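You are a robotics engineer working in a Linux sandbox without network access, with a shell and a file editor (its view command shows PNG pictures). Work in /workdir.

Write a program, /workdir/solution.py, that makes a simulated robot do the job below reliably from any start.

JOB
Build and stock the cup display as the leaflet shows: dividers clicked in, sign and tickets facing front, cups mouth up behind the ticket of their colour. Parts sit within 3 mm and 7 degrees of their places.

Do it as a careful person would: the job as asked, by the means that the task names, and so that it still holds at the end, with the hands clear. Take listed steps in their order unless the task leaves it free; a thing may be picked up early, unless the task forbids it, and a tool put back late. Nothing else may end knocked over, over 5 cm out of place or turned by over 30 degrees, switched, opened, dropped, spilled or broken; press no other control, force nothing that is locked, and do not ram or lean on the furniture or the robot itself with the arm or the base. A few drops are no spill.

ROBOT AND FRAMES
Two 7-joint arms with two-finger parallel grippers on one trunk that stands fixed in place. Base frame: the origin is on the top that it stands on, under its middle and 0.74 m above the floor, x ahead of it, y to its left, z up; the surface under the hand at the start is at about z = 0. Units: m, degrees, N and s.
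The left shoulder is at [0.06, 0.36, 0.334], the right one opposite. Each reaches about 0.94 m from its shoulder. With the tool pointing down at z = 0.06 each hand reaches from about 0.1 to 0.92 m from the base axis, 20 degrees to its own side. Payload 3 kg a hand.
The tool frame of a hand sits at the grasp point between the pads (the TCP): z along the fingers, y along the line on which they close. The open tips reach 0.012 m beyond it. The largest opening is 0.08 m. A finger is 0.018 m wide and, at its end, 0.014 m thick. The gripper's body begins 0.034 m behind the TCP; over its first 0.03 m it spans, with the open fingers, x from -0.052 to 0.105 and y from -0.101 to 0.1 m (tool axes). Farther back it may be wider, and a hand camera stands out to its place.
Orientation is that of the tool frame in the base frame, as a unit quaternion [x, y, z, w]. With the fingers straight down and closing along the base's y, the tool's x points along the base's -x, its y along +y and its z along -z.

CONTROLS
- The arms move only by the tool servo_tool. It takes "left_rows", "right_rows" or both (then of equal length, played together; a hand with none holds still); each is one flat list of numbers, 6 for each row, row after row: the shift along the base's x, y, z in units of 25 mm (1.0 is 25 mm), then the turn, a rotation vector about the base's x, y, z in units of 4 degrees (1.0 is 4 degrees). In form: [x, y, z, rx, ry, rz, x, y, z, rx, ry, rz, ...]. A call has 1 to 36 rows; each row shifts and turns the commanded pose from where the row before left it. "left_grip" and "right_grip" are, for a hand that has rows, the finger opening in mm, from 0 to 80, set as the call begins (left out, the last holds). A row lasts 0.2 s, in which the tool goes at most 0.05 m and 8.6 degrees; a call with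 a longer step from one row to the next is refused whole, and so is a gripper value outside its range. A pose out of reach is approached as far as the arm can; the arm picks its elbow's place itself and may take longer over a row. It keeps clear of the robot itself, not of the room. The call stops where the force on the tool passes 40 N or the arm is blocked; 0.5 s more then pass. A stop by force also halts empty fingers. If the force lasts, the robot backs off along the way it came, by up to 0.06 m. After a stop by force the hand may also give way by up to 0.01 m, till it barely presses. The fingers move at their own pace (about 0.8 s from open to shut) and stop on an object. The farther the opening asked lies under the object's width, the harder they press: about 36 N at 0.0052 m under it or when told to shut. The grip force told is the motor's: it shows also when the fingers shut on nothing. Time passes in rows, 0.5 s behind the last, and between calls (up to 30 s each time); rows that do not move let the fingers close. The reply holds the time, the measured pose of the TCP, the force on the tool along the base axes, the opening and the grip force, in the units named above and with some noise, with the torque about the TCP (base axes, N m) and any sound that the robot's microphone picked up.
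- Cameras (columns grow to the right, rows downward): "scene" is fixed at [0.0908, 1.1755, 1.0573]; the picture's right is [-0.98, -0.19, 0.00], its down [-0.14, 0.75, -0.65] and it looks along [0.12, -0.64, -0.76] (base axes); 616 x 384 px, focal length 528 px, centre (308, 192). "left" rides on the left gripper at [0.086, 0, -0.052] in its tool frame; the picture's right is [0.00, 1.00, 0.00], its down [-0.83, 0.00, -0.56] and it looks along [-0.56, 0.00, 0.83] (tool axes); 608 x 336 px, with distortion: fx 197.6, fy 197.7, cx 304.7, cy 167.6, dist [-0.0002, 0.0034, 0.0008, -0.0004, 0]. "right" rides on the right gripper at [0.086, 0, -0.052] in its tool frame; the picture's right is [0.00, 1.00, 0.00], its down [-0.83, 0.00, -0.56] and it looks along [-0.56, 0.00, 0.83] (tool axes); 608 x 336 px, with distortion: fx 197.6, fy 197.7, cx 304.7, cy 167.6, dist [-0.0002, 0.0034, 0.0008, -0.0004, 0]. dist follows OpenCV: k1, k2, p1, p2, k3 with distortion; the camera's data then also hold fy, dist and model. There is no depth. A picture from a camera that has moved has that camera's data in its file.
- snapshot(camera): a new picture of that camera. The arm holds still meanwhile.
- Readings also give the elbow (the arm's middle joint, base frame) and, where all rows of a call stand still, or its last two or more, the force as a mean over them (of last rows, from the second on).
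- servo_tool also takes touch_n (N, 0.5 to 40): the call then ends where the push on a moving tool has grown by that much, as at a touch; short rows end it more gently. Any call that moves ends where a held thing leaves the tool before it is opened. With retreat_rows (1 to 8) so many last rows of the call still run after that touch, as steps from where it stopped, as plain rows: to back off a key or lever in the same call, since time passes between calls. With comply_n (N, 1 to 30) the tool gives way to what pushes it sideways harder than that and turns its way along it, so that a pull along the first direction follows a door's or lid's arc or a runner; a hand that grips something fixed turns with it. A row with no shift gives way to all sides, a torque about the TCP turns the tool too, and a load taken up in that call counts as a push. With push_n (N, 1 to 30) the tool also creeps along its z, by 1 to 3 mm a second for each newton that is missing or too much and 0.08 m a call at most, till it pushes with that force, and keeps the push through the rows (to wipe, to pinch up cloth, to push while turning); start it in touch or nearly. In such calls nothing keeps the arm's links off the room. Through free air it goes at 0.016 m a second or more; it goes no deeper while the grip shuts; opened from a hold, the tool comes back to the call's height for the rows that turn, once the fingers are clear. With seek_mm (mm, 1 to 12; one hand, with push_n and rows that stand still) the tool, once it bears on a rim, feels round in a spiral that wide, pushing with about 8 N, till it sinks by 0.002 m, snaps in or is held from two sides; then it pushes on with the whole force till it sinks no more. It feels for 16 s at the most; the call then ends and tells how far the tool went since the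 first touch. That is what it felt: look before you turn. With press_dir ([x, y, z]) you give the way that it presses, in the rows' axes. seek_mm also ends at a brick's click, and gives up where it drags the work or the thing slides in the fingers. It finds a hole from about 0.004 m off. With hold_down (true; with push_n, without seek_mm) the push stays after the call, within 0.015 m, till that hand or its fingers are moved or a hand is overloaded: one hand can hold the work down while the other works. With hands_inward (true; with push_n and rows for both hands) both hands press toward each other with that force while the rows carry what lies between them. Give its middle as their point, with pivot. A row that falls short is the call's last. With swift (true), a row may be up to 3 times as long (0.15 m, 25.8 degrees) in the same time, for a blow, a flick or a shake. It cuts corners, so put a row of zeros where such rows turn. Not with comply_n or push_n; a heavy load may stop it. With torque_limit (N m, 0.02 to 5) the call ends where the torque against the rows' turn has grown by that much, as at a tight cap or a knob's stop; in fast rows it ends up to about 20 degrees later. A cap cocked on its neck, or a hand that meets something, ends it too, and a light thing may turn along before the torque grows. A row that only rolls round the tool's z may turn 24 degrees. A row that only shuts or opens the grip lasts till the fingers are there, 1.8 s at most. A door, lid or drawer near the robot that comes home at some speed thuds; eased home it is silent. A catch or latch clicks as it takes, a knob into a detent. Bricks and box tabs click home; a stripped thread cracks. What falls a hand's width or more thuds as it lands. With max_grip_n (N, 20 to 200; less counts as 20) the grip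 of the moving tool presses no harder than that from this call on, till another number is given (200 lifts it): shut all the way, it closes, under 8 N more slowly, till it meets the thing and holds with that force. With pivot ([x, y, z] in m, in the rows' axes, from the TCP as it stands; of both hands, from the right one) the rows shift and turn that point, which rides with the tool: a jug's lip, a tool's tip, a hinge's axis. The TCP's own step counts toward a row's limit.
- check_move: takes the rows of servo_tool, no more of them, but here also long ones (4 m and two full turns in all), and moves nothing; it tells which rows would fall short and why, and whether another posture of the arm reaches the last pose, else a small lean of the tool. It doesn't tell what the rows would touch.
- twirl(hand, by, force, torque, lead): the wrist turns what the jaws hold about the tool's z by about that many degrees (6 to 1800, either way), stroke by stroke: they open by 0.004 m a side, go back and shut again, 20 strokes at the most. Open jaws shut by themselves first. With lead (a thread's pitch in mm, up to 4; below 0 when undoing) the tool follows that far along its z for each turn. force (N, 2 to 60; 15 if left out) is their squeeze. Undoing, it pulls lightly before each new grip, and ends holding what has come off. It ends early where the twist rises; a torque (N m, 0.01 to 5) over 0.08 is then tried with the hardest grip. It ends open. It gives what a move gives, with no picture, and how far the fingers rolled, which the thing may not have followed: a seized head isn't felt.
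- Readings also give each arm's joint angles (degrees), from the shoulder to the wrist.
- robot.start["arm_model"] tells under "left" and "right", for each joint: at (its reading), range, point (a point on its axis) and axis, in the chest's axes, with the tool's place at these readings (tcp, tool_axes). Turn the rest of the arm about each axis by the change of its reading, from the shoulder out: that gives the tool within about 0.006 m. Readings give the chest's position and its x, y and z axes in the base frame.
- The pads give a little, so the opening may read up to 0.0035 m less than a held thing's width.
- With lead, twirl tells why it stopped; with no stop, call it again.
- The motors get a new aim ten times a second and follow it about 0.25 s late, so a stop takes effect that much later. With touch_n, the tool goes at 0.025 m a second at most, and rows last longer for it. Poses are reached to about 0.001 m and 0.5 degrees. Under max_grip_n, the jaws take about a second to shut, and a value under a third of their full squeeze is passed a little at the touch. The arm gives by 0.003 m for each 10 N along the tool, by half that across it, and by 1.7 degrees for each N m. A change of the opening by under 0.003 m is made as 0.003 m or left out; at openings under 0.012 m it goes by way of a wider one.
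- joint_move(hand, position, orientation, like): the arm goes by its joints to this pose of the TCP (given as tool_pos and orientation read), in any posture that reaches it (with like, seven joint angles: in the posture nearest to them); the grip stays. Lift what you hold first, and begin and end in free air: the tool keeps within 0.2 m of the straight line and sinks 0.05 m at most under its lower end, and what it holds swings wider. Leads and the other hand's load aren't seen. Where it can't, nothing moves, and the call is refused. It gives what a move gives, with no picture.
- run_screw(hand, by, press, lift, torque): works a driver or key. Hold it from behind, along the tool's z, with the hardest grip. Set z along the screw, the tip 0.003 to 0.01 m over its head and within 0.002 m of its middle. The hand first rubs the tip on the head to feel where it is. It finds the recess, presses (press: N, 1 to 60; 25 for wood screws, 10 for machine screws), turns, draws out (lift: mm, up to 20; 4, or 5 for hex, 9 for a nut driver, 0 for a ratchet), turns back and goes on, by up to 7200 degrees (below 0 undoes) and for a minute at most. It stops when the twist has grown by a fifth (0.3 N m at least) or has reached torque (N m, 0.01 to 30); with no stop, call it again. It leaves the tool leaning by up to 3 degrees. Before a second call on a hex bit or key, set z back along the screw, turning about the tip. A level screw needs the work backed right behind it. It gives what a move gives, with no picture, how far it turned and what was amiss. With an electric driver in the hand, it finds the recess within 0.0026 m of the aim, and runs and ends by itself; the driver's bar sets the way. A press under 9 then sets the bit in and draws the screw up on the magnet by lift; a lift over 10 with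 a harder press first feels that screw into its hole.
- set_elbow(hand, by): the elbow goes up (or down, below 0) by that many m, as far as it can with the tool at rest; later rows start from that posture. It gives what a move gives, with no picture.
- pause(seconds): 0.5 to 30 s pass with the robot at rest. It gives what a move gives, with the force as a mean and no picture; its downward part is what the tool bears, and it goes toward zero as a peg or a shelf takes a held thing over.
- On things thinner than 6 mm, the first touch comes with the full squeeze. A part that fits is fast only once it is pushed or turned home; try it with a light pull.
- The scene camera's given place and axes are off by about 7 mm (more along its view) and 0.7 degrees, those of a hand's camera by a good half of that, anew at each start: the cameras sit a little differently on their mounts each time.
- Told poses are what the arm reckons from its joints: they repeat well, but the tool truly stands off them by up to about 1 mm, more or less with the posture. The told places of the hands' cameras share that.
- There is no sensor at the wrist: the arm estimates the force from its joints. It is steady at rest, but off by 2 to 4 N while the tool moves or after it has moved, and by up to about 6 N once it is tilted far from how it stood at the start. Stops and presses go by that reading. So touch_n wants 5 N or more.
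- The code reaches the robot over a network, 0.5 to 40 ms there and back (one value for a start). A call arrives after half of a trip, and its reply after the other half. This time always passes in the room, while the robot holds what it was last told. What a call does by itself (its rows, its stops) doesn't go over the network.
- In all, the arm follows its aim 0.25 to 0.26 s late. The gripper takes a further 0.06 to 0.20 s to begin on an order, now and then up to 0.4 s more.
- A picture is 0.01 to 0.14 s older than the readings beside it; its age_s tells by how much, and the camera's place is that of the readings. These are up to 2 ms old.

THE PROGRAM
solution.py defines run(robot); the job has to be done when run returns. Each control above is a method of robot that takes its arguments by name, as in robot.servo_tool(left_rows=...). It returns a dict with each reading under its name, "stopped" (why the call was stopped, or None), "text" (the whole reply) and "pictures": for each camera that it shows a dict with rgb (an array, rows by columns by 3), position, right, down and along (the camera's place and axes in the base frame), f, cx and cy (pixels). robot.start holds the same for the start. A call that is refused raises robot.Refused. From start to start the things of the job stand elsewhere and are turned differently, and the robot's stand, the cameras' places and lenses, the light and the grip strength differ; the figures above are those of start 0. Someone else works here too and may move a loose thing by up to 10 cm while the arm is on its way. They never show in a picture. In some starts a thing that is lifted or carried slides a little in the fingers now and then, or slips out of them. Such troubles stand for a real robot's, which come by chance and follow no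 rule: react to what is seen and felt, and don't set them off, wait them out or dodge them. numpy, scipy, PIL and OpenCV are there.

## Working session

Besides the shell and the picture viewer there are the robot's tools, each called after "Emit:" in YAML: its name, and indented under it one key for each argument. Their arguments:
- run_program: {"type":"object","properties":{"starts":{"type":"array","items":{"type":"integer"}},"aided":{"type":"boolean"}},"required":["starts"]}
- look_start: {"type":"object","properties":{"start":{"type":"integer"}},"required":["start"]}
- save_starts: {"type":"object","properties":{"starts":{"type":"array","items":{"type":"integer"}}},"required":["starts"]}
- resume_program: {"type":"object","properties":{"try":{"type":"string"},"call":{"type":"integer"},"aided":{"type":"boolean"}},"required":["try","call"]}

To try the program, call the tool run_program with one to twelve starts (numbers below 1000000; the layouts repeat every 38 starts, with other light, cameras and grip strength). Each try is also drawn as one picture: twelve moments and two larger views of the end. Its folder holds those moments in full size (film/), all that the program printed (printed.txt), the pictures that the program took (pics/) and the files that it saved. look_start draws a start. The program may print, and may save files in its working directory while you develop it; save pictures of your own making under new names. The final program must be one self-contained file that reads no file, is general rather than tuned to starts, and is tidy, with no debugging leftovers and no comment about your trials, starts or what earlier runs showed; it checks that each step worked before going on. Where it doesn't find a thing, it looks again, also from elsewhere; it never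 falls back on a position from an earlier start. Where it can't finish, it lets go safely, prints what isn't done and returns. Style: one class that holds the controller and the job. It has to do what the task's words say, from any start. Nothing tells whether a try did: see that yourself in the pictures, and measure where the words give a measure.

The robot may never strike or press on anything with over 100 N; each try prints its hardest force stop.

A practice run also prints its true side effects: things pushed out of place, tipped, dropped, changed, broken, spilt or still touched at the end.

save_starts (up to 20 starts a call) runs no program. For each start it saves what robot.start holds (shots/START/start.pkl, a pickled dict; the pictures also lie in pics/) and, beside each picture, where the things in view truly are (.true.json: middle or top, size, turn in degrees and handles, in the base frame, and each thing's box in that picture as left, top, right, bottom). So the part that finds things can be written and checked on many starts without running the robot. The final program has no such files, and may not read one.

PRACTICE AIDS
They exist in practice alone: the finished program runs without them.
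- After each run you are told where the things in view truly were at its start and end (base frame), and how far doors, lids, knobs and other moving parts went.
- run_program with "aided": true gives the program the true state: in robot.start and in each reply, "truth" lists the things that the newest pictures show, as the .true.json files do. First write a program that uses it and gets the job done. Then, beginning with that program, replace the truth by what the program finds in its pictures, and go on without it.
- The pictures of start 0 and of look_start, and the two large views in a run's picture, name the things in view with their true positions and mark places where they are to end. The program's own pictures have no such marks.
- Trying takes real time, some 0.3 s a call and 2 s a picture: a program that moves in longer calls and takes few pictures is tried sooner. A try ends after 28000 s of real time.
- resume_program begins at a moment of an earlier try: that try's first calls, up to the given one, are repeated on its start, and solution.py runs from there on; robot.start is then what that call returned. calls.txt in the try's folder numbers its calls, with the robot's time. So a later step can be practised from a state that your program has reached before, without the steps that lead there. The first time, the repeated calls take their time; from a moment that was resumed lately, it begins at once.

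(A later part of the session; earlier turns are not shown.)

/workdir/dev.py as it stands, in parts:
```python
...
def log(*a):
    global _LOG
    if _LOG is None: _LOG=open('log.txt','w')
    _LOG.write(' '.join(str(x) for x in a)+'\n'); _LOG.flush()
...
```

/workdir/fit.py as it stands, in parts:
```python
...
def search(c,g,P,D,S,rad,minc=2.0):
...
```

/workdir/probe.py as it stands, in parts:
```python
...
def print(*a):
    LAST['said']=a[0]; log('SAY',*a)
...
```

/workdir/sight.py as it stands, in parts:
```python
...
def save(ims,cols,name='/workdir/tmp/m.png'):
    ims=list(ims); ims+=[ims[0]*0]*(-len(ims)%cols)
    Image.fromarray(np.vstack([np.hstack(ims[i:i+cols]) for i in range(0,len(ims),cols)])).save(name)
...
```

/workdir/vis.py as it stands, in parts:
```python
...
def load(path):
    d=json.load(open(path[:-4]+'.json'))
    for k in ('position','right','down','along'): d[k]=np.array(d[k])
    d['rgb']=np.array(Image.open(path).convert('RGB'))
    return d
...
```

Emit:
resume_program:
  try: "051_start19"
  call: 289
  aided: true

```text
start 19: the program ran to its end; ended at 401 s after 9 calls; force stops 0; side effects: cups divider is still touched; picture: runs/052_start19/film.png
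truly, at the start (base frame, m): front stop middle [0.248, -0.078, 0.03], turned -118.0 degrees; red price ticket middle [0.174, -0.116, 0.023], turned -118.0 degrees; small red cup middle [0.356, -0.142, 0.03], turned -94.0 degrees; small red cup middle [0.451, -0.233, 0.03], turned -133.0 degrees; front stop middle [0.216, -0.138, 0.03], turned -118.0 degrees; yellow price ticket middle [0.142, -0.176, 0.023], turned -118.0 degrees; small yellow cup middle [0.354, -0.232, 0.03], turned -74.0 degrees; small yellow cup middle [0.448, 0.009, 0.03], turned -95.0 degrees; front stop middle [0.185, -0.198, 0.03], turned -118.0 degrees; green price ticket middle [0.206, -0.056, 0.023], turned -118.0 degrees; small green cup middle [0.35, -0.052, 0.03], turned -40.0 degrees; small green cup middle [0.448, -0.112, 0.03], turned -84.0 degrees; header sign middle [0.442, 0.426, 0.08], turned -81.0 degrees; lane divider middle [0.221, 0.325, 0.004], turned 87.0 degrees; lane divider middle [0.268, 0.372, 0.023], turned -91.0 degrees; lane divider middle [0.256, 0.416, 0.023], turned -95.0 degrees
truly, at the end (base frame, m): front stop middle [0.248, -0.078, 0.03], turned -118.0 degrees; red price ticket middle [0.174, -0.116, 0.023], turned -118.0 degrees; small red cup middle [0.356, -0.142, 0.03], turned -94.0 degrees; small red cup middle [0.451, -0.233, 0.03], turned -133.0 degrees; front stop middle [0.216, -0.138, 0.03], turned -118.0 degrees; yellow price ticket middle [0.142, -0.176, 0.023], turned -118.0 degrees; small yellow cup middle [0.354, -0.232, 0.03], turned -74.0 degrees; small yellow cup middle [0.448, 0.009, 0.03], turned -95.0 degrees; front stop middle [0.185, -0.198, 0.03], turned -118.0 degrees; green price ticket middle [0.206, -0.056, 0.023], turned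 -118.0 degrees; small green cup middle [0.35, -0.052, 0.03], turned -40.0 degrees; small green cup middle [0.448, -0.112, 0.03], turned -84.0 degrees; header sign middle [0.442, 0.426, 0.08], turned -81.0 degrees; lane divider middle [0.385, 0.243, 0.161], turned -80.0 degrees; lane divider middle [0.31, 0.467, 0.004], turned 87.0 degrees; lane divider middle [0.302, 0.025, 0.029], turned -90.0 degrees
```

```bash
cd /workdir; cut -c1-330 runs/052_start19/log.txt; ls runs/052_start19/pics | grep png; python3 - <<'E'
from PIL import Image
import glob,numpy as np
F=sorted(glob.glob('/workdir/runs/052_start19/pics/*.png'))[-5:]
ims=[np.array(Image.open(f).convert('RGB').resize((608,336))) for f in F]; ims=[np.clip(i*1.4,0,255).astype('uint8') for i in ims]; ims.append(ims[0]*0)
Image.fromarray(np.vstack([np.hstack(ims[i:i+2]) for i in (0,2,4)])).save('/workdir/tmp/m.png')
E
```

```text
 l [380.  333.8 231.1] e [0. 0. 0.] [0. 0. 0.] F [ 1 -2 -2] w 34.3  
 r [384.5 245.3 175.7] e [0. 0. 0.] [0. 0. 0.] F [-1  1  3] w 45.2  
False l [394.6 299.3 197.8] e [0. 0. 0.] [0. 0. 0.] F [ 2 -1 -2] w 34.3 stopped in row 12 (left hand): the force on the tool changed by as much as was asked; the commanded pose now l 
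stopped in row 12 (left hand): the force on the tool changed by as much as was asked; the commanded pose now lies on the row's line, as far along as the tool got 19.9 [-1.  1.  3.]
False l [395.3 296.2 195.6] e [0. 0. 0.] [0. 0. 0.] F [ 2  0 -2] w 34.3 stopped in row 3 (left hand): the force on the tool changed by as much as was asked; the commanded pose now li 
stopped in row 3 (left hand): the force on the tool changed by as much as was asked; the commanded pose now lies on the row's line, as far along as the tool got 16.1 [-2.  1.  2.]
False l [396.  293.2 193.5] e [0. 0. 0.] [0. 0. 0.] F [ 2  1 -2] w 34.3 stopped in row 3 (left hand): the force on the tool changed by as much as was asked; the commanded pose now li 
stopped in row 3 (left hand): the force on the tool changed by as much as was asked; the commanded pose now lies on the row's line, as far along as the tool got 12.4 [-1.  0.  3.]
False l [397.7 291.2 191.1] e [0. 0. 0.] [0. 0. 0.] F [ 1  1 -1] w 34.3 stopped in row 3 (left hand): the force on the tool changed by as much as was asked; the commanded pose now li 
stopped in row 3 (left hand): the force on the tool changed by as much as was asked; the commanded pose now lies on the row's line, as far along as the tool got 9.0 [ 0. -0.  4.]
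329_left.png
330_right.png
335_left.png
336_right.png
337_scene.png
```

View /workdir/tmp/m.png

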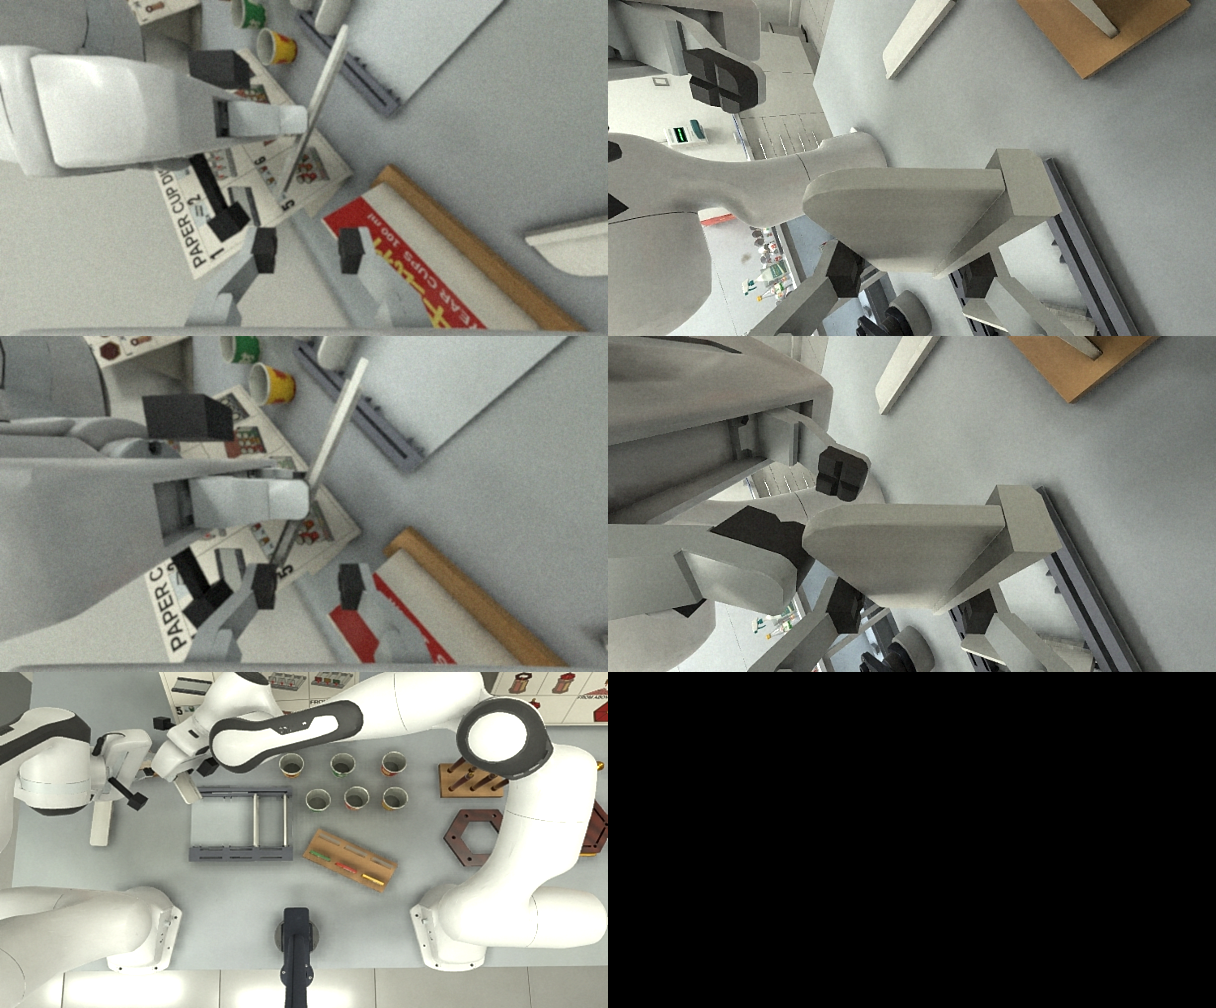

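```bash
cd /workdir; cat > sl.py <<'E'
import glob,re
for f in sorted(glob.glob('runs/0[45]*/log.txt')):
    for b in re.split(r'\n(?=\[\d+s)',open(f).read())[1:]:
        m=re.search(r'SLID (-\S+)',b)
        if m:
            h=re.sub(r'\[[ \d.-]+\] ','',b.split('\n')[0].split('] ',1)[1]); al=re.findall(r'along \w+ (\[.*\])',b); n=len(re.findall(r'feel True \[ ?-',b))
            print(f[5:17].strip('/l'),h[:75],'SLID',m[1],'probes',n,re.sub(' +',' ',al[-1]) if al else None, re.findall(r'seen \w+ (\S+)',b)[:1])
E
python3 sl.py
```

```text
045_start9 divider  r w4 lean0 at[25,0,14] op20 to side1 c0.8 SLID -17.4 probes 1 [-1.9 -0.1 3.6] ['[-0.1,-0.5,0.0]']
045_start9 stop  r w52 lean15 at[0,0,27] op54 to side-1 c3.7 SLID -5.5 probes 0 [ 6. -0.5 3.6] ['?']
048_start102 stop  r w52 lean15 at[0,-4,27] op64 to side-1 c3.7 SLID -2.3 probes 4 [ 0.5 -2.8 4.5] ['[0.8,0.3,0.0]']
048_start102 ticket red r w52 lean20 at[0,-4,20] op64 to side-1 c3.5 SLID -4.1 probes 9 [2.7 4.4 3.1] ['[-0.1,0.2,0.0]']
048_start111 divider  r w4 lean0 at[25,0,14] op20 to side1 c0.4 SLID -16.8 probes 0 [0.5 0.2 4.9] ['[-0.6,-0.3,0.0]']
048_start111 ticket yellow l w52 lean10 at[0,0,17] op54 to side1 c2.8 SLID -3.2 probes 0 [ 0.4 -0.6 3.4] ['[0.5,-0.7,0.0]']
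050_start114 stop  r w52 lean25 at[0,0,24] op64 to side1 c2.0 SLID -3.1 probes 0 [0.4 0.9 4.3] ['[-0.4,-1.2,0.0]']
050_start114 stop  r w52 lean10 at[0,-4,27] op64 to side-1 c3.7 SLID -2.6 probes 0 [ 0.6 -0.5 3.4] ['[0.8,-0.3,0.0]']
050_start115 stop  r w52 lean25 at[0,0,24] op64 to side1 c2.0 SLID -2.9 probes 0 [ 0.6 -0.1 4.7] ['[0.6,0.2,0.0]']
050_start115 ticket green r w52 lean10 at[0,0,17] op54 to side-1 c2.1 SLID -3.2 probes 0 [0.8 0.1 4.9] ['[0.1,0.4,0.0]']
050_start115 ticket yellow r w52 lean25 at[0,0,17] op54 to side1 c2.6 SLID -2.1 probes 2 [ 0.4 -1.7 3.5] ['[1.4,1.8,0.0]']
050_start117 stop  r w5 lean24 at[0,0,18] op21 to side-1 c1.6 SLID -10.3 probes 0 [ 1. -0.1 4.1] ['[0.8,0.7,0.0]']
051_start0 divider  l w4 lean24 at[25,0,14] op20 to side1 c2.3 SLID -11.5 probes 9 None ['[-1.3,0.5,0.0]']
051_start32 divider  l w46 lean96 at[0,-8,0] op60 -> w4 lean24 at[40,0,14] op20 to side SLID -19.1 probes 4 [ 6.6 -2.6 4.5] ['[0.6,-0.0,0.2]']
051_start32 divider  r w4 lean0 at[25,0,14] op20 to side1 c0.9 SLID -14.6 probes 4 [ 6.5 -3.4 4.8] ['[2.3,-0.1,3.0]']
```

```bash
cd /workdir
python3 - <<'E'
import json,glob,collections
for f in sorted(glob.glob('/workdir/runs/0[3-5]*/meta.json')):
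    c=collections.Counter()
    for m in json.load(open(f)):
        if isinstance(m,dict):
            for t in m.get('truth',[]):
                if isinstance(t,list) and t[0]=='cup' and len(t)>3 and t[3][1]>10: c[(t[1],tuple(round(t[2][i][3]*1000) for i in range(3)),tuple(t[3]))]+=1
    if c: print(f[14:26],dict(c))
E
grep -c "" runs/035_*/log.txt; grep -h "cup" runs/035_*/log.txt | cut -c1-160 | head -20
```

```text
034_start1/m {('red', (465, -338, 498), (42.0, 18)): 1, ('red', (465, -338, 498), (42.0, 17)): 2, ('red', (466, -338, 498), (42.0, 17)): 2}
035_start25/ {('yellow', (330, 430, 43), (102.0, 40)): 8, ('green', (373, 308, 67), (-125.0, 52)): 7}
runs/035_start1/log.txt:79
runs/035_start12/log.txt:71
runs/035_start19/log.txt:77
runs/035_start25/log.txt:88
runs/035_start27/log.txt:31
runs/035_start32/log.txt:76
runs/035_start33/log.txt:75
runs/035_start6/log.txt:88
[646s] DROP above cup red [350.3  60.2] r w3 lean8 at[-7,26,29] op15 to [267.2 400. ] side0 c0.8
  seen cup [0.0,-0.5,0.0] y0 t0 share 0.88
[690s] DROP above cup red [554.2  11.2] r w3 lean8 at[-7,26,29] op15 to [267.2 400. ] side0 c0.9
  seen cup [-0.0,-0.1,0.0] y0 t0 share 0.84
[732s] DROP above cup yellow [448.3 215.5] r w3 lean8 at[-7,26,29] op15 to [267.3 330. ] side0 c0.9
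  seen cup [-0.3,-0.5,0.0] y0 t0 share 0.94
[773s] DROP lift cup yellow [317.1 -58.7] r w3 lean8 at[-7,26,29] op15 to [267.3 330. ] side0 c1.0
  seen cup [0.3,-0.6,0.0] y0 t0 share 0.92
[607s] DROP carry cup red [ 355.5 -141.8] r w3 lean8 at[-7,26,29] op15 to [266.5 200. ] side0 c0.9
  seen cup [0.1,-0.8,0.0] y0 t0 share 0.68
[643s] DROP lift cup red [ 451.  -232.8] r w3 lean8 at[-7,26,29] op15 to [266.5 200. ] side0 c0.6
  seen cup [-0.3,-0.9,0.0] y0 t0 share 0.67
[673s] DROP lift cup yellow [ 353.7 -231.1] r w3 lean8 at[26,7,29] op15 to [266.6 130. ] side0 c0.9
  seen cup [-0.1,0.0,0.0] y0 t0 share 0.65
[703s] DROP above cup yellow [447.6   9. ] r w3 lean8 at[-7,26,29] op15 to [266.6 130. ] side0 c0.6
  seen cup [0.3,-0.7,0.0] y0 t0 share 0.66
[750s] DROP carry cup yellow [482. 276.] r w3 lean17 at[7,-26,29] op15 to [266.5 430.4] side0 c1.6
  seen cup [-0.1,0.6,0.0] y0 t0 share 0.63
[793s] DROP above cup yellow [346.4  82.1] r w3 lean17 at[-19,19,29] op15 to [266.5 430.4] side0 c1.5
  seen cup [0.0,0.4,0.0] y0 t0 share 0.69
```

```bash
cd /workdir && ls && wc -l src/* && cat build.sh
```

```text
aided.py
al.py
ba_tray.py
base.py
build.sh
data.py
dd.py
dev.py
drops.py
ed.py
ex1.py
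ex10.py
ex11.py
ex12.py
ex13.py
ex14.py
ex2.py
ex3.py
ex4.py
ex5.py
ex6.py
ex7.py
ex8.py
ex9.py
fit.py
ft.py
ft2.py
held.py
hv.py
hv2.py
hv3.py
hv4.py
hv5.py
ins.py
kin.py
mock.py
mont.py
nose.py
pics
pl3.py
plan2.py
plantest.py
probe.py
rt.py
runs
shots
sight.py
sl.py
slips.py
smoke.py
solution.py
src
st.py
start0
t1.py
t2.py
t3.py
t4.py
t5.py
tab.py
tmp
vis.py
x1.py
x2.py
x3.py
x4.py
x5.py
x6.py
z_run.py
  274 src/a_geom.py
  109 src/b_model.py
   98 src/c_grasp.py
  428 src/d_sight.py
  233 src/e_motion.py
  206 src/f_look.py
  192 src/g_handle.py
  210 src/h_insert.py
   73 src/i_job.py
 1823 total
#!/bin/bash
# build.sh [extra files] -> solution.py
cd /workdir; cat src/[a-y]_*.py "$@" > solution.py
```

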